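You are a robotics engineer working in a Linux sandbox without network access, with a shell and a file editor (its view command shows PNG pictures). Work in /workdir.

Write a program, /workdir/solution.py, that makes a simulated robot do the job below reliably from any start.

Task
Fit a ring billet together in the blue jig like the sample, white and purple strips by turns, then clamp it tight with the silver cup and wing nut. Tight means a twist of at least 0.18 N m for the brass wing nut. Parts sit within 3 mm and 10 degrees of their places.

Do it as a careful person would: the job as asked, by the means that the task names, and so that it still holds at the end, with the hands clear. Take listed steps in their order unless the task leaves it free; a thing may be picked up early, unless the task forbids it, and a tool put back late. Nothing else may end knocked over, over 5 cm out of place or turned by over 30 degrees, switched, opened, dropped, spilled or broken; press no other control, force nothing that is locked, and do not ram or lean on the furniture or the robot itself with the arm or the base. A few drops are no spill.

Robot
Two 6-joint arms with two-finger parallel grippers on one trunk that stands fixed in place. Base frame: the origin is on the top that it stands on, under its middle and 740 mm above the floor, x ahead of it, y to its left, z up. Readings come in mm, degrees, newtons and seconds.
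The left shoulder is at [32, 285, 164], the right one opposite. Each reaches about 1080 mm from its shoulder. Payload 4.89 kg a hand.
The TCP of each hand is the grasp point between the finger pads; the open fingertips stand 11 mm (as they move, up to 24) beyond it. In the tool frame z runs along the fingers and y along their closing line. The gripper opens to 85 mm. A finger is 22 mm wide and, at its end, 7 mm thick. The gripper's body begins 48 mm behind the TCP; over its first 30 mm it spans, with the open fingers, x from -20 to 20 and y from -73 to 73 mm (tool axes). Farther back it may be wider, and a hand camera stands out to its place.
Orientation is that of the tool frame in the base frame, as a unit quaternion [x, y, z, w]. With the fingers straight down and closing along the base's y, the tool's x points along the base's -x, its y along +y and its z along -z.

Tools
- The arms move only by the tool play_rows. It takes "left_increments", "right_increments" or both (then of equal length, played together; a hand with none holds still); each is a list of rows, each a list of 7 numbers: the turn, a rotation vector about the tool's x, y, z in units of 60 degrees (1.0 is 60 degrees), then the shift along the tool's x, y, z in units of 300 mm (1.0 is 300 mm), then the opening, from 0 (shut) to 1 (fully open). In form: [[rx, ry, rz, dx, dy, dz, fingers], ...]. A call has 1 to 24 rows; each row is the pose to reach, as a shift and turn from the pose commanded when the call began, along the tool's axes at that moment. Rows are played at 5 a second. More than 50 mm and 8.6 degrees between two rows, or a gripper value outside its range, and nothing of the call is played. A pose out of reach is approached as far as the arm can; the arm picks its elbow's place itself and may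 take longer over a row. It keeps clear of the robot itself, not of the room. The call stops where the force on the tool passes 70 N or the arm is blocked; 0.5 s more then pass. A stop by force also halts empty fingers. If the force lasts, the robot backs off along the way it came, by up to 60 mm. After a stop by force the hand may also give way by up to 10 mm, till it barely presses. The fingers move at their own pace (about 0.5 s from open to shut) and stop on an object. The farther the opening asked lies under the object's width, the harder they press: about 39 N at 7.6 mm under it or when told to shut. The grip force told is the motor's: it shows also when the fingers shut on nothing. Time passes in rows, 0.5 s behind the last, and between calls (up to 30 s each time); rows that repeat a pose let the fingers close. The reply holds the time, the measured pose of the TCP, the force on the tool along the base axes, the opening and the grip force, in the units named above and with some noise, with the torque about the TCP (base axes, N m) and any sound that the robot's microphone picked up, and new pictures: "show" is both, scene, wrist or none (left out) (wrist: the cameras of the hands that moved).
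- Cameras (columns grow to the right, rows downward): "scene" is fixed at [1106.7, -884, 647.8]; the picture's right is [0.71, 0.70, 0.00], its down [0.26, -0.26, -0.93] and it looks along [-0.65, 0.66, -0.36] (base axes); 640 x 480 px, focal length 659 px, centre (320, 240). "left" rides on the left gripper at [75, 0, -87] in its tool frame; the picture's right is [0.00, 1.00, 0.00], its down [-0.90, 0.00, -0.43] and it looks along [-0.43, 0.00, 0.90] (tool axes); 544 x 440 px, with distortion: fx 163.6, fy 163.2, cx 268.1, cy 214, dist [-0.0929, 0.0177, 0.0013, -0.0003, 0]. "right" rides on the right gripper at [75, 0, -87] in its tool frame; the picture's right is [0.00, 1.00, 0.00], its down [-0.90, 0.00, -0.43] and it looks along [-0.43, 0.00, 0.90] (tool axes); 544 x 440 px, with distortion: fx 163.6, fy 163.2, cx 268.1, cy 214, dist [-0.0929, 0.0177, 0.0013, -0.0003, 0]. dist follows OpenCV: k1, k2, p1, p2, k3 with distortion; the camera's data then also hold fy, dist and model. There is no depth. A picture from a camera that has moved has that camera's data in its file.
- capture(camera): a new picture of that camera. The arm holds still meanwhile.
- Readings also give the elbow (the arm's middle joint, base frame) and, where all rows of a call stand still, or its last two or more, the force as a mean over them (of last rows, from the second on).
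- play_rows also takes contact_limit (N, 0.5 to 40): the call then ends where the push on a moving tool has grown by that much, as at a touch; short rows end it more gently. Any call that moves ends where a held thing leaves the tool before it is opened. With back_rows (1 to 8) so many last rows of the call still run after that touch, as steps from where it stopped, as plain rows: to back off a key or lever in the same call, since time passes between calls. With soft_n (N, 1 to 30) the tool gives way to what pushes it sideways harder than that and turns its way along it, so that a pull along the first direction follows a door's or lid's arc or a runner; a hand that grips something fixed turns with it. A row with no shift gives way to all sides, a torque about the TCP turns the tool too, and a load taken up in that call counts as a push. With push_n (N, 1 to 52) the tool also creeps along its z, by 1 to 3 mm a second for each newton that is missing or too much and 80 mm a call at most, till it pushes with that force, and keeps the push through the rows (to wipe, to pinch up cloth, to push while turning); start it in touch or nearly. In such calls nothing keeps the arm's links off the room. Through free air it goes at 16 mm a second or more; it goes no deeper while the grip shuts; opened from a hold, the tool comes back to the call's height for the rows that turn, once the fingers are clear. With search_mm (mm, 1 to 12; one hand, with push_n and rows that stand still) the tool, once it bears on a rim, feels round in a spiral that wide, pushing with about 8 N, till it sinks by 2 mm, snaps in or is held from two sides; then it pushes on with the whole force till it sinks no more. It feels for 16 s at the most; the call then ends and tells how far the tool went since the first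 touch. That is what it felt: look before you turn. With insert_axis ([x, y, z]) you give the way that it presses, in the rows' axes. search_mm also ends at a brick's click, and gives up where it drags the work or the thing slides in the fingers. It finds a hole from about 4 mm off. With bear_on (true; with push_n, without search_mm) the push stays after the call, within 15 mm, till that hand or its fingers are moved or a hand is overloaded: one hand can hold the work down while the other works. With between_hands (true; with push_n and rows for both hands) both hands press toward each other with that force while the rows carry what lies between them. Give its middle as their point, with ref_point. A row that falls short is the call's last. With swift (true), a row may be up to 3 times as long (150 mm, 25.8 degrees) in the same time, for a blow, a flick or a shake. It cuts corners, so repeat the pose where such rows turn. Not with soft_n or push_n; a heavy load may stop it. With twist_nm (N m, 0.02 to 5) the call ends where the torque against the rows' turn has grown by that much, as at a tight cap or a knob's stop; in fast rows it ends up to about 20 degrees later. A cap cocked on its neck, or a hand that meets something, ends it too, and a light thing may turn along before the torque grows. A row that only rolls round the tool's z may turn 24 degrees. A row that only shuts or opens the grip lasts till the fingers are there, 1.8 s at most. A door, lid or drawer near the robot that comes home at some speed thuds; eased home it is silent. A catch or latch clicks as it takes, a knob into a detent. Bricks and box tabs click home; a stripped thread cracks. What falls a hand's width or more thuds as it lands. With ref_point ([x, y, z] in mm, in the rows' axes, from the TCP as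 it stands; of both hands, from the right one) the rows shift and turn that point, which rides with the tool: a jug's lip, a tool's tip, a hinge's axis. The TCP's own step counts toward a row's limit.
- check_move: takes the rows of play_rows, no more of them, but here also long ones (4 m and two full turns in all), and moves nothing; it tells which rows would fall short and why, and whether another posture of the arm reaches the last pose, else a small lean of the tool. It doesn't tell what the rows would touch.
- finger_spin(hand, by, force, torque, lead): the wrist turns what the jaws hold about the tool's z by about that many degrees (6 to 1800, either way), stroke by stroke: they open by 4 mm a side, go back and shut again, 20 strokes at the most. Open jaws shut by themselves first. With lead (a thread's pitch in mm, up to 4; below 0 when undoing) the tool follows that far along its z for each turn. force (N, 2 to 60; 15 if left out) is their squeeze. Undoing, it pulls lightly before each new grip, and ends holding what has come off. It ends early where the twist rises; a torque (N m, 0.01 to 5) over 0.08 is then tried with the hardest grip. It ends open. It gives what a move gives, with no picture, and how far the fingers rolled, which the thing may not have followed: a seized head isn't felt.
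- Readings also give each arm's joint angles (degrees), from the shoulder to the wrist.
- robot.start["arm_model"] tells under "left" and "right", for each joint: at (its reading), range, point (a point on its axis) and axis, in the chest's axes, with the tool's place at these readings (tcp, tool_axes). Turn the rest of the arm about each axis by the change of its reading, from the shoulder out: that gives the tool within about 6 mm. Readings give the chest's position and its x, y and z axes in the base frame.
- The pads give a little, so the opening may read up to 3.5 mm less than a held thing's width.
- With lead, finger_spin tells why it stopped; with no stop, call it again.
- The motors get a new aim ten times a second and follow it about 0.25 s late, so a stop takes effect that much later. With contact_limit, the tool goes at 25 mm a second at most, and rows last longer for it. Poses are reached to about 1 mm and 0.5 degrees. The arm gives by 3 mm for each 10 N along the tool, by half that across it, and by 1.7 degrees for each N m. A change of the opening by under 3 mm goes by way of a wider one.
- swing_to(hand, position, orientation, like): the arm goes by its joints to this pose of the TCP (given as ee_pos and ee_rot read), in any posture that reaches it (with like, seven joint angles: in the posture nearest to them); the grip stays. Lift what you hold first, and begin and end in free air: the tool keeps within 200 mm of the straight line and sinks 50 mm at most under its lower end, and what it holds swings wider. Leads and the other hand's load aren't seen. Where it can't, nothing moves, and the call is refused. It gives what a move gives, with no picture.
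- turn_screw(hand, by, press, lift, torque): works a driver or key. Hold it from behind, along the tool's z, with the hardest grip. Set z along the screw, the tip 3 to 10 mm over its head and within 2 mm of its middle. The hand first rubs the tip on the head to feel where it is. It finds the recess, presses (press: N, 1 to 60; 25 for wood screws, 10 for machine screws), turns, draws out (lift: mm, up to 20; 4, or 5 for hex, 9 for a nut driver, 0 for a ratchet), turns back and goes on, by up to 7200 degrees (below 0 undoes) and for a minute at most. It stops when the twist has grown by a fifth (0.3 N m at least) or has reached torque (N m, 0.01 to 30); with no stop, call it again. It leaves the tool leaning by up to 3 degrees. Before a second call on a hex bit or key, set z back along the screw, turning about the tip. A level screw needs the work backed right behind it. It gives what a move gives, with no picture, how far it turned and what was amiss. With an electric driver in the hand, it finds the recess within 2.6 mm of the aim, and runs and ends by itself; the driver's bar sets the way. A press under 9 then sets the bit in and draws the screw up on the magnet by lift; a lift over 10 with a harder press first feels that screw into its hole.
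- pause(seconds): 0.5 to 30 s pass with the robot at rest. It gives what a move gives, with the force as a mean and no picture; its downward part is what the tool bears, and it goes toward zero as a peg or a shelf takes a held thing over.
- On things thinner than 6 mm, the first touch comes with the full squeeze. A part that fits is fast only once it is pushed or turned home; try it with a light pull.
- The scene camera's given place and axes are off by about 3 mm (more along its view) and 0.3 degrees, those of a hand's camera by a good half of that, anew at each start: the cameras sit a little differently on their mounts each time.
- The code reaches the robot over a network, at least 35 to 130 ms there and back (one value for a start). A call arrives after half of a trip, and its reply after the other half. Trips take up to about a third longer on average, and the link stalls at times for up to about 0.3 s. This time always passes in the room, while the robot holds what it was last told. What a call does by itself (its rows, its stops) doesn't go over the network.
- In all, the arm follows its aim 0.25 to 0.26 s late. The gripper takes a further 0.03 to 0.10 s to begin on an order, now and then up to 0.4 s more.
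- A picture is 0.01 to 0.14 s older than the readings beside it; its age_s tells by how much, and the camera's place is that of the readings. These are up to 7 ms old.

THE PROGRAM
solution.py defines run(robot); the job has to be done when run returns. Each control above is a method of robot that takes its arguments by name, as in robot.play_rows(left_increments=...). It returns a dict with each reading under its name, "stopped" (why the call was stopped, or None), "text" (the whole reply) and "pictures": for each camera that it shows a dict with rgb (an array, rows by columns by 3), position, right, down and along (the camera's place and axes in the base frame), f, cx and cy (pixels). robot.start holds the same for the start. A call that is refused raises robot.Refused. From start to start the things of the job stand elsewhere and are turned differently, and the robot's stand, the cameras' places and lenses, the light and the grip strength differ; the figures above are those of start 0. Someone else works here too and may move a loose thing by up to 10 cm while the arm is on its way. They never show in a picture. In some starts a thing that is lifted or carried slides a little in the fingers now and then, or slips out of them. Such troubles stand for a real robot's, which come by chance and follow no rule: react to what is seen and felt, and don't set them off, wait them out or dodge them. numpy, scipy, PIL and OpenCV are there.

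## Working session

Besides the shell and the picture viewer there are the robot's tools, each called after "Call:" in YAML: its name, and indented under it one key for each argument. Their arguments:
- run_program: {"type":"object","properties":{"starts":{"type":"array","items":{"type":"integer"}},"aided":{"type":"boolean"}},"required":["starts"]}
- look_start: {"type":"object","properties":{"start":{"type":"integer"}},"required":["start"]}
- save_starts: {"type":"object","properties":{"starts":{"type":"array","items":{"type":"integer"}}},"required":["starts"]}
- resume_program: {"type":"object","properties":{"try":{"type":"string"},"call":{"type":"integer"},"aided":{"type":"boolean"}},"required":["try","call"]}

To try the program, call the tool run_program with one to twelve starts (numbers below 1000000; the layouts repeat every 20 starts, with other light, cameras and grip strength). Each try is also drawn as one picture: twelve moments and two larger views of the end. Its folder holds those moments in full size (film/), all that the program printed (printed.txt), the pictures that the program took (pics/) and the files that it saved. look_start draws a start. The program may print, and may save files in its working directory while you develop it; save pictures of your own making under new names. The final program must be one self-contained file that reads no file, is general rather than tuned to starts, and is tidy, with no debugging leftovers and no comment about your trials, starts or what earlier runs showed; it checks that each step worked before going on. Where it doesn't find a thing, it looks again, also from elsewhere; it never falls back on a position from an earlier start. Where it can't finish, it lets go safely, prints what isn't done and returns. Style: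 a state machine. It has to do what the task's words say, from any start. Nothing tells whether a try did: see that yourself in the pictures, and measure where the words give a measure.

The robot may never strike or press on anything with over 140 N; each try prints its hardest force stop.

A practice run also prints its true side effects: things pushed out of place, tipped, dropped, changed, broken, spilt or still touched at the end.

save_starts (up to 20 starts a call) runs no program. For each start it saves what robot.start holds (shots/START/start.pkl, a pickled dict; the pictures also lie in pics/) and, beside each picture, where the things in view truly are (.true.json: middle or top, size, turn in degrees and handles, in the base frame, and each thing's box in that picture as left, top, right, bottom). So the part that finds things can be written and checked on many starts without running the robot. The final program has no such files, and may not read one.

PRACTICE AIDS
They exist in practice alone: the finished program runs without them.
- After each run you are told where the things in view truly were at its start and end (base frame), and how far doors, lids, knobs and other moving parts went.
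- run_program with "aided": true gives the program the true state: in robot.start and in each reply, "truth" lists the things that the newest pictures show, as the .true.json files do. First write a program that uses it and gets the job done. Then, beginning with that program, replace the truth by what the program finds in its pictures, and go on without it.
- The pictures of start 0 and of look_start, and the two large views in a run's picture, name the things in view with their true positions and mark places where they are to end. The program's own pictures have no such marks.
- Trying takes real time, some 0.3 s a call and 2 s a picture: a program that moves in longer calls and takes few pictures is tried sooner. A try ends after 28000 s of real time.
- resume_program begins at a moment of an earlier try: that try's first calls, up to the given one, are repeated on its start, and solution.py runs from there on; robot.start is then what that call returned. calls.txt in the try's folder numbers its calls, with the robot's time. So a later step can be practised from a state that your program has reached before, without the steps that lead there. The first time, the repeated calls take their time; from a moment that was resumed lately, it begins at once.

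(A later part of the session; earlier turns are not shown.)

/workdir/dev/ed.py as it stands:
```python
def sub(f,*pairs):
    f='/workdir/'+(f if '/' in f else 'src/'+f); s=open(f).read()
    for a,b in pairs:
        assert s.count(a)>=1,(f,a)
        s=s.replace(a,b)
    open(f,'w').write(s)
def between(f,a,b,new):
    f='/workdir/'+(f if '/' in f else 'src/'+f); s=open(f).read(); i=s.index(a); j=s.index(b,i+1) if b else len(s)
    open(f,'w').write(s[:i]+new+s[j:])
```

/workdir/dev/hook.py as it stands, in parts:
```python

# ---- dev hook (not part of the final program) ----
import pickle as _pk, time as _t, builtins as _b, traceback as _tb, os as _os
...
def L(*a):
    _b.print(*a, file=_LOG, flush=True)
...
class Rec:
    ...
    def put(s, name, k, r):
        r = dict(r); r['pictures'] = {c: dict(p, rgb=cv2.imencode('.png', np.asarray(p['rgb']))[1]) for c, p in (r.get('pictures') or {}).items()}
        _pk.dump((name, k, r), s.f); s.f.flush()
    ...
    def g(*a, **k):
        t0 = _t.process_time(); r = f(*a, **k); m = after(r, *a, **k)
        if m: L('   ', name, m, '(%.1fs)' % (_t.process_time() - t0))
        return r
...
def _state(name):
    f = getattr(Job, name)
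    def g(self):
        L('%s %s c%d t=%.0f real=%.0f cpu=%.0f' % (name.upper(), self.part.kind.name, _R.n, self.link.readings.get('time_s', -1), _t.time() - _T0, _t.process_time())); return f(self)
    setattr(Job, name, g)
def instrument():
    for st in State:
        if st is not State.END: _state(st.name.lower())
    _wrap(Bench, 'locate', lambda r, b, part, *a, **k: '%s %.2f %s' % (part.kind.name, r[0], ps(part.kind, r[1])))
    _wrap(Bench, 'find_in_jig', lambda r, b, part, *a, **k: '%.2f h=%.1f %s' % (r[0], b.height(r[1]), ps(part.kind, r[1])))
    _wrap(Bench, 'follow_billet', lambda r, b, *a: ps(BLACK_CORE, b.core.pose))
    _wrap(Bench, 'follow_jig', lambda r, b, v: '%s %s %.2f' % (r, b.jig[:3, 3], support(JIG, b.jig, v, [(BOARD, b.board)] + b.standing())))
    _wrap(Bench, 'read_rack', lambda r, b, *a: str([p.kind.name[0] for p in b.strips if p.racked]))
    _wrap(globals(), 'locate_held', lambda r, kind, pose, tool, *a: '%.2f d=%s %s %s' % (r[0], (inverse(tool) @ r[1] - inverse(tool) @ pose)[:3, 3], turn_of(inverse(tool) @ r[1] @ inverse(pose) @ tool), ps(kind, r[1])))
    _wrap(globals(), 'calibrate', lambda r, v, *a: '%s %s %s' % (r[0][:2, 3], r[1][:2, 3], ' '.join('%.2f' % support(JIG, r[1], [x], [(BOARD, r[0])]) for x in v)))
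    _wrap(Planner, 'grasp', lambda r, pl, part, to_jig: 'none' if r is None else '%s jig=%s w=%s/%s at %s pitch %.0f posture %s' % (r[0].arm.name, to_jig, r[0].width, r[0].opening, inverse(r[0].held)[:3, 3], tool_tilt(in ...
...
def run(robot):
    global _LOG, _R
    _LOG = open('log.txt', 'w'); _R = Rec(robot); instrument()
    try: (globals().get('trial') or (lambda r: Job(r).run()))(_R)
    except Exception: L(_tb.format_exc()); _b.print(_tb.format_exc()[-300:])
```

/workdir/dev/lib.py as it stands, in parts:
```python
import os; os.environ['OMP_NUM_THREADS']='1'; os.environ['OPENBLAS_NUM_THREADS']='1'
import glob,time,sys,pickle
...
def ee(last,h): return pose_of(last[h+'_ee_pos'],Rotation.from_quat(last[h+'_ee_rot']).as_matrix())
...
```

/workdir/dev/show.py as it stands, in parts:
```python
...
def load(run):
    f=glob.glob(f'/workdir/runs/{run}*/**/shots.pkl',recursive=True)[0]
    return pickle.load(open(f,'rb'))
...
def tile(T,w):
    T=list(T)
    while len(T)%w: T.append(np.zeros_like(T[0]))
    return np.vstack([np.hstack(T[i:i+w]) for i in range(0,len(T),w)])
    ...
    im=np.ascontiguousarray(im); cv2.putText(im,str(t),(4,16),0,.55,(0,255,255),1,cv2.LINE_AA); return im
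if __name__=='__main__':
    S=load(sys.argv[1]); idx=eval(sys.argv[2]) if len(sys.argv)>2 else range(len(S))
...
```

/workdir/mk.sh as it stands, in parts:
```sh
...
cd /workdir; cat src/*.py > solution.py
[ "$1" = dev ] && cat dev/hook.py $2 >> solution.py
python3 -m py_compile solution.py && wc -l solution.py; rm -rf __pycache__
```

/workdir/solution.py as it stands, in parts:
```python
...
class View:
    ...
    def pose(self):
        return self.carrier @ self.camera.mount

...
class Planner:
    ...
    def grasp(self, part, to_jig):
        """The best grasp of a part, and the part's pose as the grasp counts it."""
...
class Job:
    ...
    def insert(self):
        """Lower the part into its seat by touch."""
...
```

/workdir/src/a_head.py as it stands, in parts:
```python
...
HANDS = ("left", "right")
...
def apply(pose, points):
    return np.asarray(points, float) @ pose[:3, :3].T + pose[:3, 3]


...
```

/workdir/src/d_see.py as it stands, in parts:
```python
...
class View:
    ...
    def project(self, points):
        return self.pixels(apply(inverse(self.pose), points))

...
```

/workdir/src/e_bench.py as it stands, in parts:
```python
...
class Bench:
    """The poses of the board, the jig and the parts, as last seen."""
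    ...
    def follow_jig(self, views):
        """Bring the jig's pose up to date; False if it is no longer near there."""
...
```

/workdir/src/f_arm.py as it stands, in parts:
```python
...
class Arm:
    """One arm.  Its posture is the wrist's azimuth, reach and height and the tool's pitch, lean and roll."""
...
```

```bash
cd /workdir && python3 - <<'E'
import sys; sys.path.insert(0,'dev')
from ed import *
sub('dev/hook.py',("def instrument():\n","""def _snap(job):
    b = job.bench
    return dict(board=b.board, jig=b.jig, parts=[(None if p.pose is None else p.pose.copy(), p.racked, p.fitted) for p in b.parts], part=b.parts.index(job.part),
                state=_ST[0], n=_R.n, mounts={k: c.mount for k, c in job.cameras.items()}, held=job.grasp and job.grasp.held, arm=job.arm.name,
                last={k: v for k, v in job.link.readings.items() if k not in ('pictures', 'text', 'truth')})
_ST = [None]
def instrument():
    look = Job.look
    def look2(self, *a, **k):
        v = look(self, *a, **k); _pk.dump(('look', _snap(self), None), _R.f); _R.f.flush(); return v
    Job.look = look2
"""),
("    def g(self):\n        L('%s %s c%d","    def g(self):\n        _ST[0] = name; L('%s %s c%d"))
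E
cat > dev/replay.py <<'E'
"""replay.py RUN : replays the run's own source with the current hook, rewriting rec.pkl with look records"""
import os; os.environ['OMP_NUM_THREADS']='1'; os.environ['OPENBLAS_NUM_THREADS']='1'
import sys,pickle,cv2,glob,shutil
def records(f):
    with open(f,'rb') as h:
        while True:
            try: yield pickle.load(h)
            except (EOFError,pickle.UnpicklingError): return
def dec(r): return dict(r,pictures={c:dict(p,rgb=cv2.imdecode(p['rgb'],1)) for c,p in r['pictures'].items()})
class Replay:
    class Refused(Exception): pass
    def __init__(s,f): s.it=(x for x in records(f) if x[0]!='look'); s.start=dec(next(s.it)[2])
    def __getattr__(s,name):
        def f(**k):
            n,kk,r=next(s.it); assert n==name,(n,name); return dec(r)
        return f
if __name__=='__main__':
    d='/workdir/runs/'+sys.argv[1]; src=open(d+'/solution.py').read(); src=src[:src.index('# ---- dev hook')]+open('/workdir/dev/hook.py').read()
    t='/tmp/rp_'+sys.argv[1]; os.makedirs(t,exist_ok=True); os.chdir(t); open('sol.py','w').write(src); sys.path.insert(0,t); import sol
    sol.run(Replay(d+'/rec.pkl')); shutil.copy('rec.pkl',d+'/rec2.pkl')
E
(python3 dev/replay.py 011_start40 >/dev/null 2>&1; python3 dev/replay.py 011_start41 > /dev/null 2>&1) & (python3 dev/replay.py 011_start42 >/dev/null 2>&1; python3 dev/replay.py 011_start45 >/dev/null 2>&1) &
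cut -c1-170 runs/011_start42/log.txt | sed -n '8,140p' | grep -v CHOOSE | sed "s/{'contact_limit': 5.0}//; s/ real=.*//; s/ ([0-9.]*s)//"
```

```text
    locate cup 0.00 [203.5 168.9  32.8] tilt 90.0 yaw -96.8 | err [-70.5  96.9  15.8] tilt 0 yaw 90.0
    locate cup 0.10 [213.  145.3  34. ] tilt 94.9 yaw -91.5 | err [-61.   73.3  17. ] tilt 0 yaw 90.0
    locate wing nut 0.27 [396.9 143.2  10. ] tilt 0.0 yaw 17.9 | err [-0.1  0.2  0. ] tilt 0 yaw -163.0
    locate wing nut 0.06 [ 42.3 276.6   7.5] tilt 128.0 yaw -150.0 | err [-354.7  133.6   -2.5] tilt 0 yaw -163.0
    locate wing nut 0.11 [  77.7 -331.7    7.5] tilt 128.0 yaw -6.9 | err [-319.3 -474.7   -2.5] tilt 0 yaw -163.0
    locate wing nut 0.10 [57.3 11.3 11.9] tilt 17.0 yaw -70.5 | err [-339.7 -131.7    1.9] tilt 0 yaw -163.0
    locate wing nut 0.00 [ 253.8 -132.6   21.4] tilt 24.0 yaw -177.1 | err [-143.2 -275.6   11.4] tilt 0 yaw -163.0
FIND core c23 t=32
    locate core 0.44 [ 372.2 -228.3   30. ] tilt 0.0 yaw 40.4 | err [-0.8 -0.3  0. ] tilt 0 yaw 100.0
PICK core c28 t=56
    grasp right jig=True w=35/51 at [-0.   0.  61.1] pitch 0 posture [ 10.3 341.4 139.1  -0.    0.   60.1]
     c34 r [372.4, -228.8, 60.6] F [-0.5, 0.8, 0.1] Tz -0.01 w 51.3   []
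AIM core c36 t=69
    follow_jig True [206.1 -47.2   9. ] 0.48
    locate_held 0.35 d=[-0.9  0.  -0.5] [ 0.2 -0.1  0.3] [206.2 -45.8 171.2] tilt 0.2 yaw 74.5 | err [0.2 0.2 0.2] tilt 0 yaw 135.0
INSERT core c39 t=72
     c43 r [206.4, -48.3, 114.4] F [0.0, 0.7, -1.1] Tz -0.02 w 35.3   []
     c44 r [206.3, -48.1, 86.4] F [0.7, -0.2, -0.4] Tz -0.02 w 35.3   []
CHECK core c46 t=86
    follow_jig True [205.5 -46.9   9. ] 0.43
    find_in_jig 0.35 h=15.7 [205.4 -46.8  54.7] tilt 0.0 yaw 16.3 | err [-0.6  1.2 -0.3] tilt 0 yaw 135.0
## core: in place
PICK white strip c48 t=86
    grasp right jig=True w=8/24 at [-0.   5.  79.4] pitch 0 posture [ 12.6 228.7 166.4  -0.    0.   79.1]
     c52 r [253.9, -239.4, 89.1] F [-0.5, -0.1, 0.8] Tz 0.01 w 24.3   []
AIM white strip c54 t=97
    follow_jig True [206.3 -46.8   9. ] 0.49
    locate_held 0.52 d=[0.  0.  0.1] [-0.  -0.  -0.4] [193.4 -36.6 177. ] tilt 0.3 yaw 47.0 | err [-0.6  0.4  1. ] tilt 0 yaw 136.0
    follow_billet [206.2 -47.   55. ] tilt 0.0 yaw 15.3 | err [0.2 1.  0. ] tilt 0 yaw 135.0
INSERT white strip c57 t=99
     c62 r [192.8, -32.7, 113.5] F [0.2, 0.6, 1.0] Tz 0.0 w 7.8   []
     c63 r [191.9, -33.5, 110.9] F [0.0, 0.2, -0.5] Tz -0.01 w 7.8   []
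CHECK white strip c65 t=113
    follow_jig True [206.2 -47.2   9. ] 0.49
    follow_billet [206.3 -47.1  55. ] tilt 0.0 yaw 16.1 | err [ 0.3 -0.1  0. ] tilt 0 yaw 134.0
    find_in_jig 0.03 h=19.1 [202.7 -61.2  65.1] tilt 0.2 yaw -114.4 | err [  6.7 -25.2   3.1] tilt 0 yaw 135.0
## white strip: it is not in the jig
SURVEY white strip c67 t=113
    follow_jig True [205.9 -47.    9. ] 0.60
    read_rack ['w', 'p', 'w', 'p', 'p']
    locate white strip 0.31 [  31.1 -288.2   14.5] tilt 73.0 yaw 51.3 | err [-168.9  -88.2  -31.5] tilt 0 yaw 90.0
    locate white strip 0.14 [ 232.9 -127.1   33.9] tilt 82.0 yaw 92.3 | err [ 32.9  27.9 -12.1] tilt 0 yaw 90.0
    locate white strip 0.17 [193.8 155.9  46.1] tilt 8.5 yaw -136.3 | err [ -2.2 191.9 -15.9] tilt 0 yaw 135.0
    locate white strip 0.25 [203.6 201.1   3.8] tilt 90.0 yaw 90.9 | err [  7.6 237.1 -58.2] tilt 0 yaw 135.0
    locate white strip 0.01 [459.9 -49.   28.4] tilt 49.0 yaw -65.2 | err [263.9 -13.  -33.6] tilt 0 yaw 135.0
PICK white strip c77 t=128
    grasp left jig=True w=8/24 at [-0.   5.  79.4] pitch 0 posture [-63.1 571.6 166.4   0.    0.  -27.2]
     c81 l [199.3, -150.5, 87.4] F [0.2, 0.5, -0.1] Tz -0.01 w 23.7   []
AIM white strip c83 t=153
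    follow_jig True [206.1 -47.1   9. ] 0.45
    locate_held 0.42 d=[ 0.5  0.1 -0.1] [0.  0.3 0.3] [209.8 -32.7 176.7] tilt 0.2 yaw -14.2 | err [-0.2 -0.7 -0.3] tilt 0 yaw 76.0
    follow_billet [206.2 -47.   55. ] tilt 0.0 yaw 17.2 | err [0.2 0.  0. ] tilt 0 yaw 134.0
INSERT white strip c86 t=155
     c90 l [210.0, -28.8, 122.9] F [-0.8, -1.5, 0.7] Tz -0.03 w 7.6  STOP []
CHECK white strip c92 t=167
    follow_jig True [206.1 -47.4   9. ] 0.44
    follow_billet [206.3 -47.2  55. ] tilt 0.0 yaw 18.4 | err [ 0.3 -0.2  0. ] tilt 0 yaw 139.0
    find_in_jig 0.45 h=16.0 [209.2 -33.   62. ] tilt 0.1 yaw 79.2 | err [ 0.2 -0.  -0. ] tilt 0 yaw 77.0
## white strip: in place
PICK purple strip c94 t=167
    grasp left jig=True w=8/24 at [-0.  -5.  79.4] pitch 0 posture [-58.9 597.5 166.4   0.    0.  -23.8]
     c100 l [255.9, -160.3, 87.8] F [-0.2, -0.7, -0.1] Tz -0.02 w 24.6   []
AIM purple strip c102 t=178
    follow_jig True [206.1 -46.9   9. ] 0.44
    locate_held 0.40 d=[ 0.1  0.  -0. ] [-0.   0.2  0.5] [203.9 -61.5 177.7] tilt 0.4 yaw -12.3 | err [-0.1 -0.5 -0.3] tilt 1 yaw 77.0
    follow_billet [206.4 -46.9  55. ] tilt 0.0 yaw 18.3 | err [0.4 0.1 0. ] tilt 0 yaw 139.0
INSERT purple strip c105 t=180
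     c110 l [203.1, -66.4, 113.7] F [-0.1, 0.0, -1.1] Tz -0.03 w 7.7   []
     c111 l [201.9, -65.8, 111.1] F [-0.3, -1.0, -0.2] Tz 0.0 w 7.7   []
CHECK purple strip c113 t=194
    follow_jig True [206.  -46.8   9. ] 0.46
    follow_billet [206.2 -46.6  55. ] tilt 0.0 yaw 18.5 | err [ 0.2 -0.6  0. ] tilt 0 yaw 138.0
    find_in_jig 0.35 h=15.8 [203.5 -60.5  61.8] tilt 0.1 yaw -100.3 | err [ 0.5  0.5 -0.2] tilt 0 yaw 78.0
## purple strip: in place
PICK white strip c115 t=194
    grasp left jig=True w=8/24 at [ 5.   0.  79.4] pitch 0 posture [ -64.8  622.9  166.4    0.     0.  -115.4]
     c121 l [205.4, -200.6, 88.9] F [0.0, -0.1, 0.4] Tz 0.02 w 24.4   []
AIM white strip c123 t=207
    follow_jig True [205.7 -47.3   9. ] 0.51
    locate_held 0.50 d=[-0.  -0.1  0. ] [ 0.1 -0.1  0.3] [217.6 -56.3 177.7] tilt 0.4 yaw -42.0 | err [ 0.6 -0.3  0.7] tilt 1 yaw 48.0
    follow_billet [206. -47.  55.] tilt 0.0 yaw 22.5 | err [ 0. -1.  0.] tilt 0 yaw 138.0
INSERT white strip c126 t=209
     c131 l [222.0, -58.7, 124.8] F [0.4, -0.4, -0.2] Tz -0.02 w 7.7   []
CHECK white strip c133 t=221
    follow_jig True [206.  -46.9   9. ] 0.48
    follow_billet [206.  -46.9  55. ] tilt 0.0 yaw 23.8 | err [-0.  -0.9  0. ] tilt 0 yaw 144.0
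    find_in_jig 0.64 h=16.3 [217.6 -55.4  62.3] tilt 0.0 yaw -36.0 | err [ 0.6 -0.4  0.3] tilt 0 yaw 52.0
## white strip: in place
PICK purple strip c135 t=221
    grasp left jig=True w=8/24 at [ 5.  -0.  79.4] pitch 0 posture [ -60.4  636.7  166.4    0.     0.  -108.9]
     c139 l [259.0, -199.8, 88.1] F [0.0, -0.2, 0.4] Tz -0.01 w 24.4   []
AIM purple strip c141 t=232
    follow_jig True [206.4 -47.7   9. ] 0.47
    locate_held 0.39 d=[ 0.1 -0.1  0. ] [ 0.  -0.  -0.3] [219.3 -41.1 176.6] tilt 0.1 yaw 24.1 | err [ 0.3 -0.1 -0.4] tilt 0 yaw 115.0
    follow_billet [206.4 -47.5  55. ] tilt 0.0 yaw 25.2 | err [ 0.4 -1.5  0. ] tilt 0 yaw 144.0
INSERT purple strip c144 t=234
     c147 l [222.9, -38.8, 124.7] F [-0.1, -0.2, -0.5] Tz -0.01 w 7.4   []
CHECK purple strip c149 t=244
    follow_jig True [206.1 -47.2   9. ] 0.47
    follow_billet [206.1 -47.1  55. ] tilt 0.0 yaw 25.2 | err [ 0.1 -0.1  0. ] tilt 0 yaw 144.0
    find_in_jig 0.35 h=16.3 [218.9 -41.   62.3] tilt 0.1 yaw 23.4 | err [-0.1 -0.   0.3] tilt 0 yaw 114.0
## purple strip: in place
FIND white strip c151 t=244
    locate white strip 0.00 [  32.7 -269.9   14.5] tilt 73.0 yaw 57.0 | err [-161.3 -231.9  -47.5] tilt 0 yaw 141.0
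    locate white strip 0.29 [ 147.6 -246.1   12.8] tilt 90.0 yaw -0.2 | err [ -69.4 -191.1  -49.2] tilt 0 yaw 53.0
    locate white strip 0.12 [  84.1 -338.     3.8] tilt 90.0 yaw 42.8 | err [-132.9 -283.   -58.2] tilt 0 yaw 53.0
    locate white strip 0.08 [ 288.3 -254.1   21. ] tilt 63.6 yaw 88.9 | err [  71.3 -199.1  -41. ] tilt 0 yaw 53.0
    locate white strip 0.23 [ 312.8 -199.5   11.8] tilt 89.8 yaw 0.1 | err [  95.8 -144.5  -50.2] tilt 0 yaw 53.0
    locate white strip 0.33 [134.  299.3  15.4] tilt 70.7 yaw 60.3 | err [-73.  331.3 -46.6] tilt 0 yaw 82.0
    locate white strip 0.05 [118.8 296.1  14.5] tilt 73.0 yaw 5.2 | err [-98.2 351.1 -47.5] tilt 0 yaw 53.0
    locate white strip 0.16 [  91.5 -303.4    3.8] tilt 90.0 yaw 11.8 | err [-125.5 -248.4  -58.2] tilt 0 yaw 53.0
    locate white strip 0.17 [268.7 259.5  20.7] tilt 62.0 yaw 96.4 | err [ 51.7 314.5 -41.3] tilt 0 yaw 53.0
    locate white strip 0.45 [171.6 174.2  45.7] tilt 15.0 yaw 162.5 | err [-45.4 229.2 -16.3] tilt 0 yaw 53.0
    locate white strip 0.00 [247.1 449.5   8.9] tilt 82.0 yaw -3.4 | err [ 30.1 504.5 -53.1] tilt 0 yaw 53.0
    locate white strip 0.02 [235.3 332.5   3.8] tilt 90.0 yaw -1.2 | err [ 18.3 387.5 -58.2] tilt 0 yaw 53.0
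## white strip: not found
SURVEY white strip c163 t=294
    follow_jig True [205.9 -47.1   9. ] 0.61
    read_rack ['p']
    locate white strip 0.22 [  61.5 -306.8    3.8] tilt 90.0 yaw -3.5 | err [-155.5 -251.8  -58.2] tilt 0 yaw 53.0
    locate white strip 0.07 [422.5 -26.3  14.5] tilt 73.0 yaw 92.0 | err [205.5  28.7 -47.5] tilt 0 yaw 53.0
    locate white strip 0.15 [ 232.4 -127.1   33.9] tilt 82.0 yaw 92.3 | err [ 15.4 -72.1 -28.1] tilt 0 yaw 53.0
    locate white strip 0.20 [193.4 155.7  46.1] tilt 8.3 yaw -136.9 | err [-13.6 187.7 -15.9] tilt 0 yaw 82.0
    locate white strip 0.25 [203.6 200.8   3.8] tilt 90.0 yaw 90.5 | err [ -3.4 232.8 -58.2] tilt 0 yaw 82.0
FIND white strip c173 t=325
```

```bash
cd /workdir && cat >> dev/lib.py <<'E'
from replay import records,dec
import types
class Look(types.SimpleNamespace):
    def bench(s):
        B=Bench(); B.board,B.jig=s.board,s.jig
        for p,(pose,r,f) in zip(B.parts,s.parts): p.pose,p.racked,p.fitted=(None if pose is None else pose.copy()),r,f
        return B
    def view(s,B=None):
        B=B or s.bench(); pic=dict(s.pic,rgb=cv2.imdecode(s.pic['rgb'],1)); h=s.cam
        job=Job.__new__(Job); job.bench=B; job.link=types.SimpleNamespace(readings=s.last,picture=lambda n:pic); job.arms=[Arm(job.link,g) for g in HANDS]
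        job.cameras={k:types.SimpleNamespace(mount=m) for k,m in s.mounts.items()}
        v=job.look(None if h=='scene' else job.arms[HANDS.index(h)]); v.pic=pic; return v
    def tool(s): return ee(s.last,s.arm)
def looks(run):
    d='/workdir/runs/'+run; f=d+'/rec2.pkl' if os.path.exists(d+'/rec2.pkl') else d+'/rec.pkl'; out=[]
    for name,k,r in records(f):
        if name=='capture': cap=k['camera'],r
        if name=='look': out.append(Look(cam=cap[0],pic=cap[1]['pictures'][cap[0]],truth=cap[1].get('truth',[]),run=run,i=len(out),**k))
    c=next((l for l in out if l.state!='calibrate'),out[-1])
    for l in out:
        if l.state=='calibrate': l.mounts,l.board,l.jig=c.mounts,c.board,c.jig
    return out
def crop(v,img,shape,pose,n=300,half=None):
    C=v.project(apply(pose,shape.corners)); c=(C.min(0)+C.max(0))/2; half=half or (C.max(0)-C.min(0)).max()*.6+6
    k=n/2/half; M=np.array([[k,0,n/2-k*c[0]],[0,k,n/2-k*c[1]]])
    if img.ndim==2: img=np.dstack([np.uint8(np.clip(img,0,1)*255)]*3)
    return cv2.warpAffine(np.ascontiguousarray(img[:,:,::-1]),M,(n,n),flags=cv2.INTER_CUBIC)
def save(name,T,w): cv2.imwrite('/workdir/v/%s.png'%name,tile(T,w))
E
sleep 200; ls -la runs/011*/rec2.pkl; pgrep -fa replay.py | head
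```

```text
-rw-r--r-- 1 agent agent 44390354 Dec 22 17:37 runs/011_start40/rec2.pkl
```

```bash
cd /workdir && cat > dev/lg.sh <<'E'
#!/bin/bash
# lg.sh RUN : short log
grep -v -e CHOOSE -e follow_jig.True /workdir/runs/$1/log.txt | sed "s/{'contact_limit': [0-9.]*}//; s/ real=.*//; s/ ([0-9.]*s)//; s/  */ /g; s/ \[\]$//; s/\[ /[/g; s/ \]/]/g; s/ strip//" | cut -c1-${2:-170}
E
chmod +x dev/lg.sh; dev/lg.sh 011_start40 | grep -v -e '^ locate ' -e '^ grasp' | head -120
```

```text
CALIBRATE core c0 t=0
 calibrate [282. 9.9] [297.9 -3.] 0.56 0.52 0.56 0.53 0.61 0.61 0.58 0.58 0.57 0.60 0.50
 read_rack ['w', 'p', 'w', 'p', 'w', 'p']
FIND core c23 t=32
PICK core c28 t=53
## core: it is no longer there
FIND core c30 t=58
 c36 r [38.1, -152.3, 166.9] F [-1.4, 0.6, -0.1] Tz -0.02 w 51.3 {} STOP ['the right forearm leant on something, up to 33 N', 'hardest press of base, trunk or arm so far:
 c37 r [126.4, -129.5, 82.6] F [-0.1, -0.8, 1.1] Tz -0.01 w 51.3 {} ['hardest press of base, trunk or arm so far: 31 N', 'stops so far: 1']
PICK core c39 t=74
 c40 r [66.3, -203.9, 103.6] F [0.9, -0.6, -0.6] Tz -0.02 w 51.3 {} ['hardest press of base, trunk or arm so far: 31 N', 'stops so far: 1']
 c42 r [70.2, -203.9, 89.9] F [0.0, -0.2, -0.2] Tz -0.03 w 51.3 {} ['hardest press of base, trunk or arm so far: 31 N', 'stops so far: 1']
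 c43 r [70.8, -205.3, 90.0] F [-0.5, 0.4, -0.3] Tz 0.01 w 51.3 {} ['hardest press of base, trunk or arm so far: 31 N', 'stops so far: 1']
 c44 r [69.8, -205.0, 88.9] F [-0.5, 0.6, -0.4] Tz 0.0 w 51.3 {} ['hardest press of base, trunk or arm so far: 31 N', 'stops so far: 1']
 c45 r [74.3, -210.9, 60.7] F [-0.3, -0.5, 0.0] Tz 0.0 w 51.3 ['hardest press of base, trunk or arm so far: 31 N', 'stops so far: 1']
 c46 r [74.2, -211.1, 60.8] F [-0.9, 0.0, 3.5] Tz -0.02 w 35.2 {} ['hardest press of base, trunk or arm so far: 31 N', 'stops so far: 1']
 c47 r [74.3, -211.7, 90.7] F [0.3, 0.1, -0.1] Tz 0.01 w 35.2 {} ['hardest press of base, trunk or arm so far: 31 N', 'stops so far: 1']
AIM core c47 t=88
 c48 r [75.3, -211.6, 139.0] F [0.1, 0.4, -1.5] Tz 0.02 w 35.2 {} STOP ['the right forearm leant on something, up to 35 N', 'hardest press of base, trunk or arm so far: 3
 locate_held 0.39 d=[0.4 0. -0.] [-0. -0.2 -0.] [77.8 -214.9 108.5] tilt 0.9 yaw 32.9 | err [-0.2 0.1 0.5] tilt 1 yaw -147.0
 c51 r [81.7, -203.3, 146.3] F [0.8, 0.9, 0.1] Tz 0.01 w 35.2 {} STOP ['the right forearm leant on something, up to 58 N', 'hardest press of base, trunk or arm so far: 53
 locate_held 0.40 d=[0.2 0. -0.1] [-0. 0. -0.] [84.2 -206.9 115.9] tilt 0.4 yaw 32.8 | err [0.2 0.1 0.9] tilt 0 yaw -147.0
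 c54 r [81.4, -203.5, 171.8] F [-0.2, 0.1, -0.5] Tz 0.04 w 35.2 {} STOP ['the right forearm leant on something, up to 42 N', 'hardest press of base, trunk or arm so far: 
 locate_held 0.40 d=[0.2 0. -0.1] [-0. 0. -0.1] [83.9 -207.1 141.6] tilt 0.7 yaw 33.1 | err [-0.1 -0.1 0.6] tilt 1 yaw -147.0
 c57 r [82.2, -202.5, 186.5] F [-0.6, -0.9, -0.4] Tz 0.04 w 35.2 {} STOP ['the right forearm leant on something, up to 74 N', 'hardest press of base, trunk or arm so far:
 locate_held 0.42 d=[0.2 0. -0.1] [-0. 0. -0.1] [84.6 -206.5 156.5] tilt 0.4 yaw 33.2 | err [-0.4 0.5 0.5] tilt 0 yaw -147.0
 c60 r [296.5, 0.1, 201.9] F [0.2, 0.1, -1.0] Tz -0.02 w 35.2 {} ['the right forearm leant on something, up to 49 N', 'hardest press of base, trunk or arm so far: 69 N', 
 locate_held 0.39 d=[0. -0.1 0.] [0.1 0.1 0.] [297.9 -4.4 171.9] tilt 0.2 yaw 14.9 | err [-0.1 -0.4 0.9] tilt 0 yaw -165.0
PUT_DOWN core c62 t=100
 c63 r [293.1, 145.3, 90.1] F [0.1, 0.5, -0.8] Tz -0.02 w 35.2 {} ['hardest press of base, trunk or arm so far: 69 N', 'stops so far: 5']
 c64 r [295.7, 143.5, 69.9] F [0.0, -0.3, 0.8] Tz 0.01 w 35.2 STOP ['hardest press of base, trunk or arm so far: 69 N', 'stops so far: 5']
 c65 r [295.7, 143.5, 69.8] F [0.0, -0.4, -0.5] Tz 0.02 w 42.5 {} ['hardest press of base, trunk or arm so far: 69 N', 'stops so far: 5']
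 c66 r [285.7, 152.1, 113.4] F [-0.3, 0.1, -0.2] Tz -0.01 w 42.5 {} ['hardest press of base, trunk or arm so far: 69 N', 'stops so far: 5']
## core: put down for a better grasp
FIND core c66 t=110
 c67 r [222.2, 144.6, 124.1] F [0.1, 0.4, 0.1] Tz -0.01 w 42.5 {} ['hardest press of base, trunk or arm so far: 69 N', 'stops so far: 5']
 c69 r [295.6, 213.1, 120.5] F [-0.3, -0.7, 0.2] Tz 0.02 w 42.5 {} ['hardest press of base, trunk or arm so far: 69 N', 'stops so far: 5']
PICK core c71 t=113
 c72 r [299.8, 140.4, 114.5] F [-0.2, 0.0, 0.2] Tz 0.0 w 51.2 {} ['hardest press of base, trunk or arm so far: 69 N', 'stops so far: 5']
 c74 r [299.6, 140.1, 100.8] F [0.8, -0.5, 0.6] Tz -0.03 w 51.2 {} ['hardest press of base, trunk or arm so far: 69 N', 'stops so far: 5']
 c75 r [298.6, 141.1, 99.7] F [-0.8, -0.3, 0.4] Tz 0.0 w 51.2 {} ['hardest press of base, trunk or arm so far: 69 N', 'stops so far: 5']
 c76 r [300.1, 139.6, 99.7] F [0.2, 0.1, 0.1] Tz 0.01 w 51.2 {} ['hardest press of base, trunk or arm so far: 69 N', 'stops so far: 5']
 c77 r [298.5, 140.4, 70.3] F [0.2, 0.1, 0.3] Tz -0.03 w 51.2 ['hardest press of base, trunk or arm so far: 69 N', 'stops so far: 5']
 c78 r [298.5, 140.4, 70.5] F [-0.1, 0.5, -0.2] Tz 0.0 w 35.4 {} ['hardest press of base, trunk or arm so far: 69 N', 'stops so far: 5']
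 c79 r [299.6, 139.8, 100.4] F [-0.4, -0.2, 0.4] Tz 0.02 w 35.4 {} ['hardest press of base, trunk or arm so far: 69 N', 'stops so far: 5']
AIM core c79 t=127
 c80 r [298.2, -4.3, 201.0] F [0.3, -0.1, -0.4] Tz 0.02 w 35.4 {} ['hardest press of base, trunk or arm so far: 69 N', 'stops so far: 5']
 locate_held 0.39 d=[0.1 -0. -0.1] [0. 0. -0.1] [298.2 -4.2 170.] tilt 0.3 yaw 30.0 | err [0.2 -0.2 -0.] tilt 0 yaw -150.0
INSERT core c82 t=129
 c83 r [297.5, -2.8, 191.8] F [-0.6, 0.1, -1.8] Tz 0.01 w 35.4 {} ['hardest press of base, trunk or arm so far: 69 N', 'stops so far: 5']
 c84 r [297.7, -2.6, 186.0] F [-0.2, 0.6, 0.3] Tz 0.0 w 35.4 {} ['hardest press of base, trunk or arm so far: 69 N', 'stops so far: 5']
 c85 r [297.6, -2.0, 186.5] F [0.6, 0.3, -0.3] Tz 0.03 w 35.4 {} ['hardest press of base, trunk or arm so far: 69 N', 'stops so far: 5']
 c86 r [299.0, -3.0, 185.7] F [-0.1, -0.5, -0.1] Tz 0.01 w 35.4 {} ['hardest press of base, trunk or arm so far: 69 N', 'stops so far: 5']
 c87 r [298.0, -3.0, 115.8] F [0.3, 0.7, -0.5] Tz 0.04 w 35.4 ['hardest press of base, trunk or arm so far: 69 N', 'stops so far: 5']
 c88 r [298.1, -2.6, 86.4] F [0.2, -0.6, 2.3] Tz 0.02 w 35.4 ['hardest press of base, trunk or arm so far: 69 N', 'stops so far: 5']
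 c89 r [298.2, -2.4, 85.4] F [-0.4, 0.0, -0.3] Tz -0.05 w 42.5 {} ['hardest press of base, trunk or arm so far: 69 N', 'stops so far: 5']
 c90 r [299.2, -3.0, 131.3] F [-0.6, 0.1, 0.2] Tz -0.02 w 42.5 {} ['hardest press of base, trunk or arm so far: 69 N', 'stops so far: 5']
CHECK core c90 t=145
 find_in_jig 0.36 h=17.0 [298.6 -3.1 56.] tilt 0.2 yaw 31.0 | err [-0.4 -0.1 1.] tilt 0 yaw -150.0
## core: in place
PICK white c92 t=145
 c93 r [299.7, -189.5, 134.1] F [-0.3, -0.8, 0.1] Tz -0.02 w 24.7 {} ['hardest press of base, trunk or arm so far: 69 N', 'stops so far: 5']
 c95 r [305.2, -189.4, 117.9] F [0.0, 0.5, -0.2] Tz -0.01 w 24.7 {} ['hardest press of base, trunk or arm so far: 69 N', 'stops so far: 5']
 c96 r [304.9, -190.3, 117.9] F [0.5, 0.2, 0.1] Tz 0.0 w 24.7 {} ['hardest press of base, trunk or arm so far: 69 N', 'stops so far: 5']
 c97 r [303.3, -190.8, 118.7] F [0.7, -0.3, -0.2] Tz -0.01 w 24.7 {} ['hardest press of base, trunk or arm so far: 69 N', 'stops so far: 5']
 c98 r [304.6, -190.9, 87.8] F [0.2, -0.2, 0.5] Tz -0.01 w 24.7 ['hardest press of base, trunk or arm so far: 69 N', 'stops so far: 5']
 c99 r [304.6, -190.8, 87.8] F [0.9, 0.0, 0.5] Tz -0.01 w 7.7 {} ['hardest press of base, trunk or arm so far: 69 N', 'stops so far: 5']
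 c100 r [305.1, -191.3, 118.3] F [-0.3, -1.0, 0.9] Tz 0.05 w 7.7 {} ['hardest press of base, trunk or arm so far: 69 N', 'stops so far: 5']
AIM white c100 t=158
 c101 r [297.7, 17.3, 218.9] F [-0.1, -0.6, 0.1] Tz 0.01 w 7.7 {} ['hardest press of base, trunk or arm so far: 69 N', 'stops so far: 5']
 locate_held 0.37 d=[-0.8 0. -0.9] [0. 0.5 0.3] [297.8 13.5 177.4] tilt 0.4 yaw 0.6 | err [-0.2 0.5 0.4] tilt 0 yaw 90.0
 follow_billet [298.1 -3.1 55.] tilt 0.0 yaw 30.7 | err [-0.9 -0.1 0.] tilt 0 yaw -150.0
INSERT white c103 t=160
 c104 r [298.0, 14.4, 210.0] F [-1.4, -0.6, 0.4] Tz -0.02 w 7.7 {} ['hardest press of base, trunk or arm so far: 69 N', 'stops so far: 5']
 c105 r [299.1, 13.9, 183.0] F [0.7, -0.3, 1.0] Tz 0.02 w 7.7 {} ['hardest press of base, trunk or arm so far: 69 N', 'stops so far: 5']
 c106 r [297.3, 15.4, 184.0] F [-0.5, -0.7, 0.1] Tz 0.0 w 7.7 {} ['hardest press of base, trunk or arm so far: 69 N', 'stops so far: 5']
 c107 r [298.2, 15.1, 183.9] F [-0.6, 0.2, 0.1] Tz -0.01 w 7.7 {} ['hardest press of base, trunk or arm so far: 69 N', 'stops so far: 5']
 c108 r [296.6, 14.7, 112.6] F [0.0, 0.0, 0.0] Tz 0.01 w 7.7 ['hardest press of base, trunk or arm so far: 69 N', 'stops so far: 5']
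 c109 r [297.9, 14.6, 110.2] F [0.0, 0.8, 0.1] Tz -0.06 w 7.7 ['hardest press of base, trunk or arm so far: 69 N', 'stops so far: 5']
 c110 r [297.9, 14.6, 110.3] F [0.7, 0.0, -0.3] Tz 0.02 w 15.7 {} ['hardest press of base, trunk or arm so far: 69 N', 'stops so far: 5']
 c111 r [296.7, 13.7, 155.2] F [0.1, 0.9, 0.5] Tz 0.03 w 15.7 {} ['hardest press of base, trunk or arm so far: 69 N', 'stops so far: 5']
CHECK white c111 t=175
 follow_billet [298. -3.3 55.] tilt 0.0 yaw 31.3 | err [0. 0.7 0.] tilt 0 yaw -149.0
 find_in_jig 0.35 h=16.7 [297.5 10.9 62.7] tilt 0.0 yaw 89.6 | err [-0.5 -0.1 0.7] tilt 0 yaw 92.0
## white: in place
PICK purple c113 t=175
 c114 r [305.6, -112.0, 133.8] F [0.5, 0.4, 0.2] Tz 0.0 w 24.2 {} ['hardest press of base, trunk or arm so far: 69 N', 'stops so far: 5']
 c116 r [304.2, -108.2, 118.5] F [0.2, -0.4, 0.3] Tz -0.03 w 24.2 {} ['hardest press of base, trunk or arm so far: 69 N', 'stops so far: 5']
 c117 r [303.7, -110.3, 118.6] F [0.8, -0.7, 0.9] Tz -0.02 w 24.2 {} ['hardest press of base, trunk or arm so far: 69 N', 'stops so far: 5']
 c118 r [302.2, -109.6, 87.9] F [0.1, 1.0, 1.6] Tz 0.0 w 24.2 ['hardest press of base, trunk or arm so far: 69 N', 'stops so far: 5']
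 c119 r [302.0, -109.4, 87.9] F [0.6, -0.3, 0.2] Tz 0.02 w 7.6 {} ['hardest press of base, trunk or arm so far: 69 N', 'stops so far: 5']
 c120 r [302.2, -108.8, 117.9] F [0.5, 0.3, -0.4] Tz 0.04 w 7.6 {} ['hardest press of base, trunk or arm so far: 69 N', 'stops so far: 5']
AIM purple c120 t=185
 c121 r [300.8, -24.1, 220.5] F [-0.2, 0.2, 1.1] Tz -0.04 w 7.6 {} ['hardest press of base, trunk or arm so far: 69 N', 'stops so far: 5']
 locate_held 0.36 d=[0.1 -0. -0.1] [0. 0.1 0.4] [300.5 -18.9 178.2] tilt 0.4 yaw 0.6 | err [-0.5 0.1 -0.8] tilt 1 yaw 91.0
 follow_billet [297.8 -3.3 55.] tilt 0.0 yaw 31.2 | err [-0.2 0.7 0.] tilt 0 yaw -149.0
INSERT purple c123 t=187
 c124 r [297.9, -23.0, 210.1] F [0.4, 0.0, 0.1] Tz -0.01 w 7.6 {} ['hardest press of base, trunk or arm so far: 69 N', 'stops so far: 5']
 c125 r [298.4, -22.3, 183.7] F [-0.2, 0.5, 0.2] Tz 0.01 w 7.6 {} ['hardest press of base, trunk or arm so far: 69 N', 'stops so far: 5']
 c126 r [298.3, -22.9, 183.9] F [0.0, 0.1, -0.3] Tz 0.01 w 7.6 {} ['hardest press of base, trunk or arm so far: 69 N', 'stops so far: 5']
 c127 r [298.4, -23.0, 185.0] F [-0.3, 0.1, 0.2] Tz -0.02 w 7.6 {} ['hardest press of base, trunk or arm so far: 69 N', 'stops so far: 5']
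 c128 r [296.9, -21.7, 113.2] F [0.1, -0.8, 0.0] Tz -0.01 w 7.6 ['hardest press of base, trunk or arm so far: 69 N', 'stops so far: 5']
 c129 r [298.7, -22.3, 110.5] F [-0.3, 0.0, 0.4] Tz -0.02 w 7.6 ['hardest press of base, trunk or arm so far: 69 N', 'stops so far: 5']
 c130 r [298.7, -22.3, 110.5] F [-0.1, -0.5, -0.7] Tz 0.0 w 15.4 {} ['hardest press of base, trunk or arm so far: 69 N', 'stops so far: 5']
 c131 r [297.8, -23.5, 156.0] F [0.4, 0.1, 0.0] Tz -0.05 w 15.4 {} ['hardest press of base, trunk or arm so far: 69 N', 'stops so far: 5']
CHECK purple c131 t=202
 follow_billet [298.1 -3. 55.] tilt 0.0 yaw 31.3 | err [0.1 0. 0.] tilt 0 yaw -150.0
 find_in_jig 0.46 h=15.8 [298.5 -17.2 61.8] tilt 0.0 yaw -88.1 | err [0.5 -0.2 -0.2] tilt 0 yaw 92.0
## purple: in place
PICK white c133 t=202
 c134 r [250.7, -110.7, 133.2] F [-0.4, -0.1, 0.5] Tz -0.01 w 24.1 {} ['hardest press of base, trunk or arm so far: 69 N', 'stops so far: 5']
 c136 r [250.3, -109.6, 118.5] F [0.4, 0.2, -0.2] Tz 0.0 w 24.1 {} ['hardest press of base, trunk or arm so far: 69 N', 'stops so far: 5']
 c137 r [250.4, -109.6, 118.5] F [-0.3, 0.7, 0.3] Tz 0.0 w 24.1 {} ['hardest press of base, trunk or arm so far: 69 N', 'stops so far: 5']
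 c138 r [250.2, -110.4, 118.5] F [0.7, -0.1, -0.4] Tz -0.02 w 24.1 {} ['hardest press of base, trunk or arm so far: 69 N', 'stops so far: 5']
 c139 r [249.9, -110.2, 88.5] F [0.5, -0.2, -0.8] Tz 0.03 w 24.1 ['hardest press of base, trunk or arm so far: 69 N', 'stops so far: 5']
 c140 r [249.8, -110.3, 88.4] F [0.4, -0.5, 1.1] Tz -0.02 w 7.6 {} ['hardest press of base, trunk or arm so far: 69 N', 'stops so far: 5']
 c141 r [250.6, -110.1, 117.9] F [0.0, -0.3, -0.1] Tz 0.02 w 7.6 {} ['hardest press of base, trunk or arm so far: 69 N', 'stops so far: 5']
AIM white c141 t=215
 c142 r [315.7, -11.1, 218.9] F [-0.1, 0.0, -0.5] Tz 0.03 w 7.6 {} ['hardest press of base, trunk or arm so far: 69 N', 'stops so far: 5']
 locate_held 0.49 d=[0.1 0.2 -0.1] [-0.2 0.2 -0.6] [311.4 -8.7 176.6] tilt 0.4 yaw 61.6 | err [0.4 0.3 0.6] tilt 0 yaw 152.0
```

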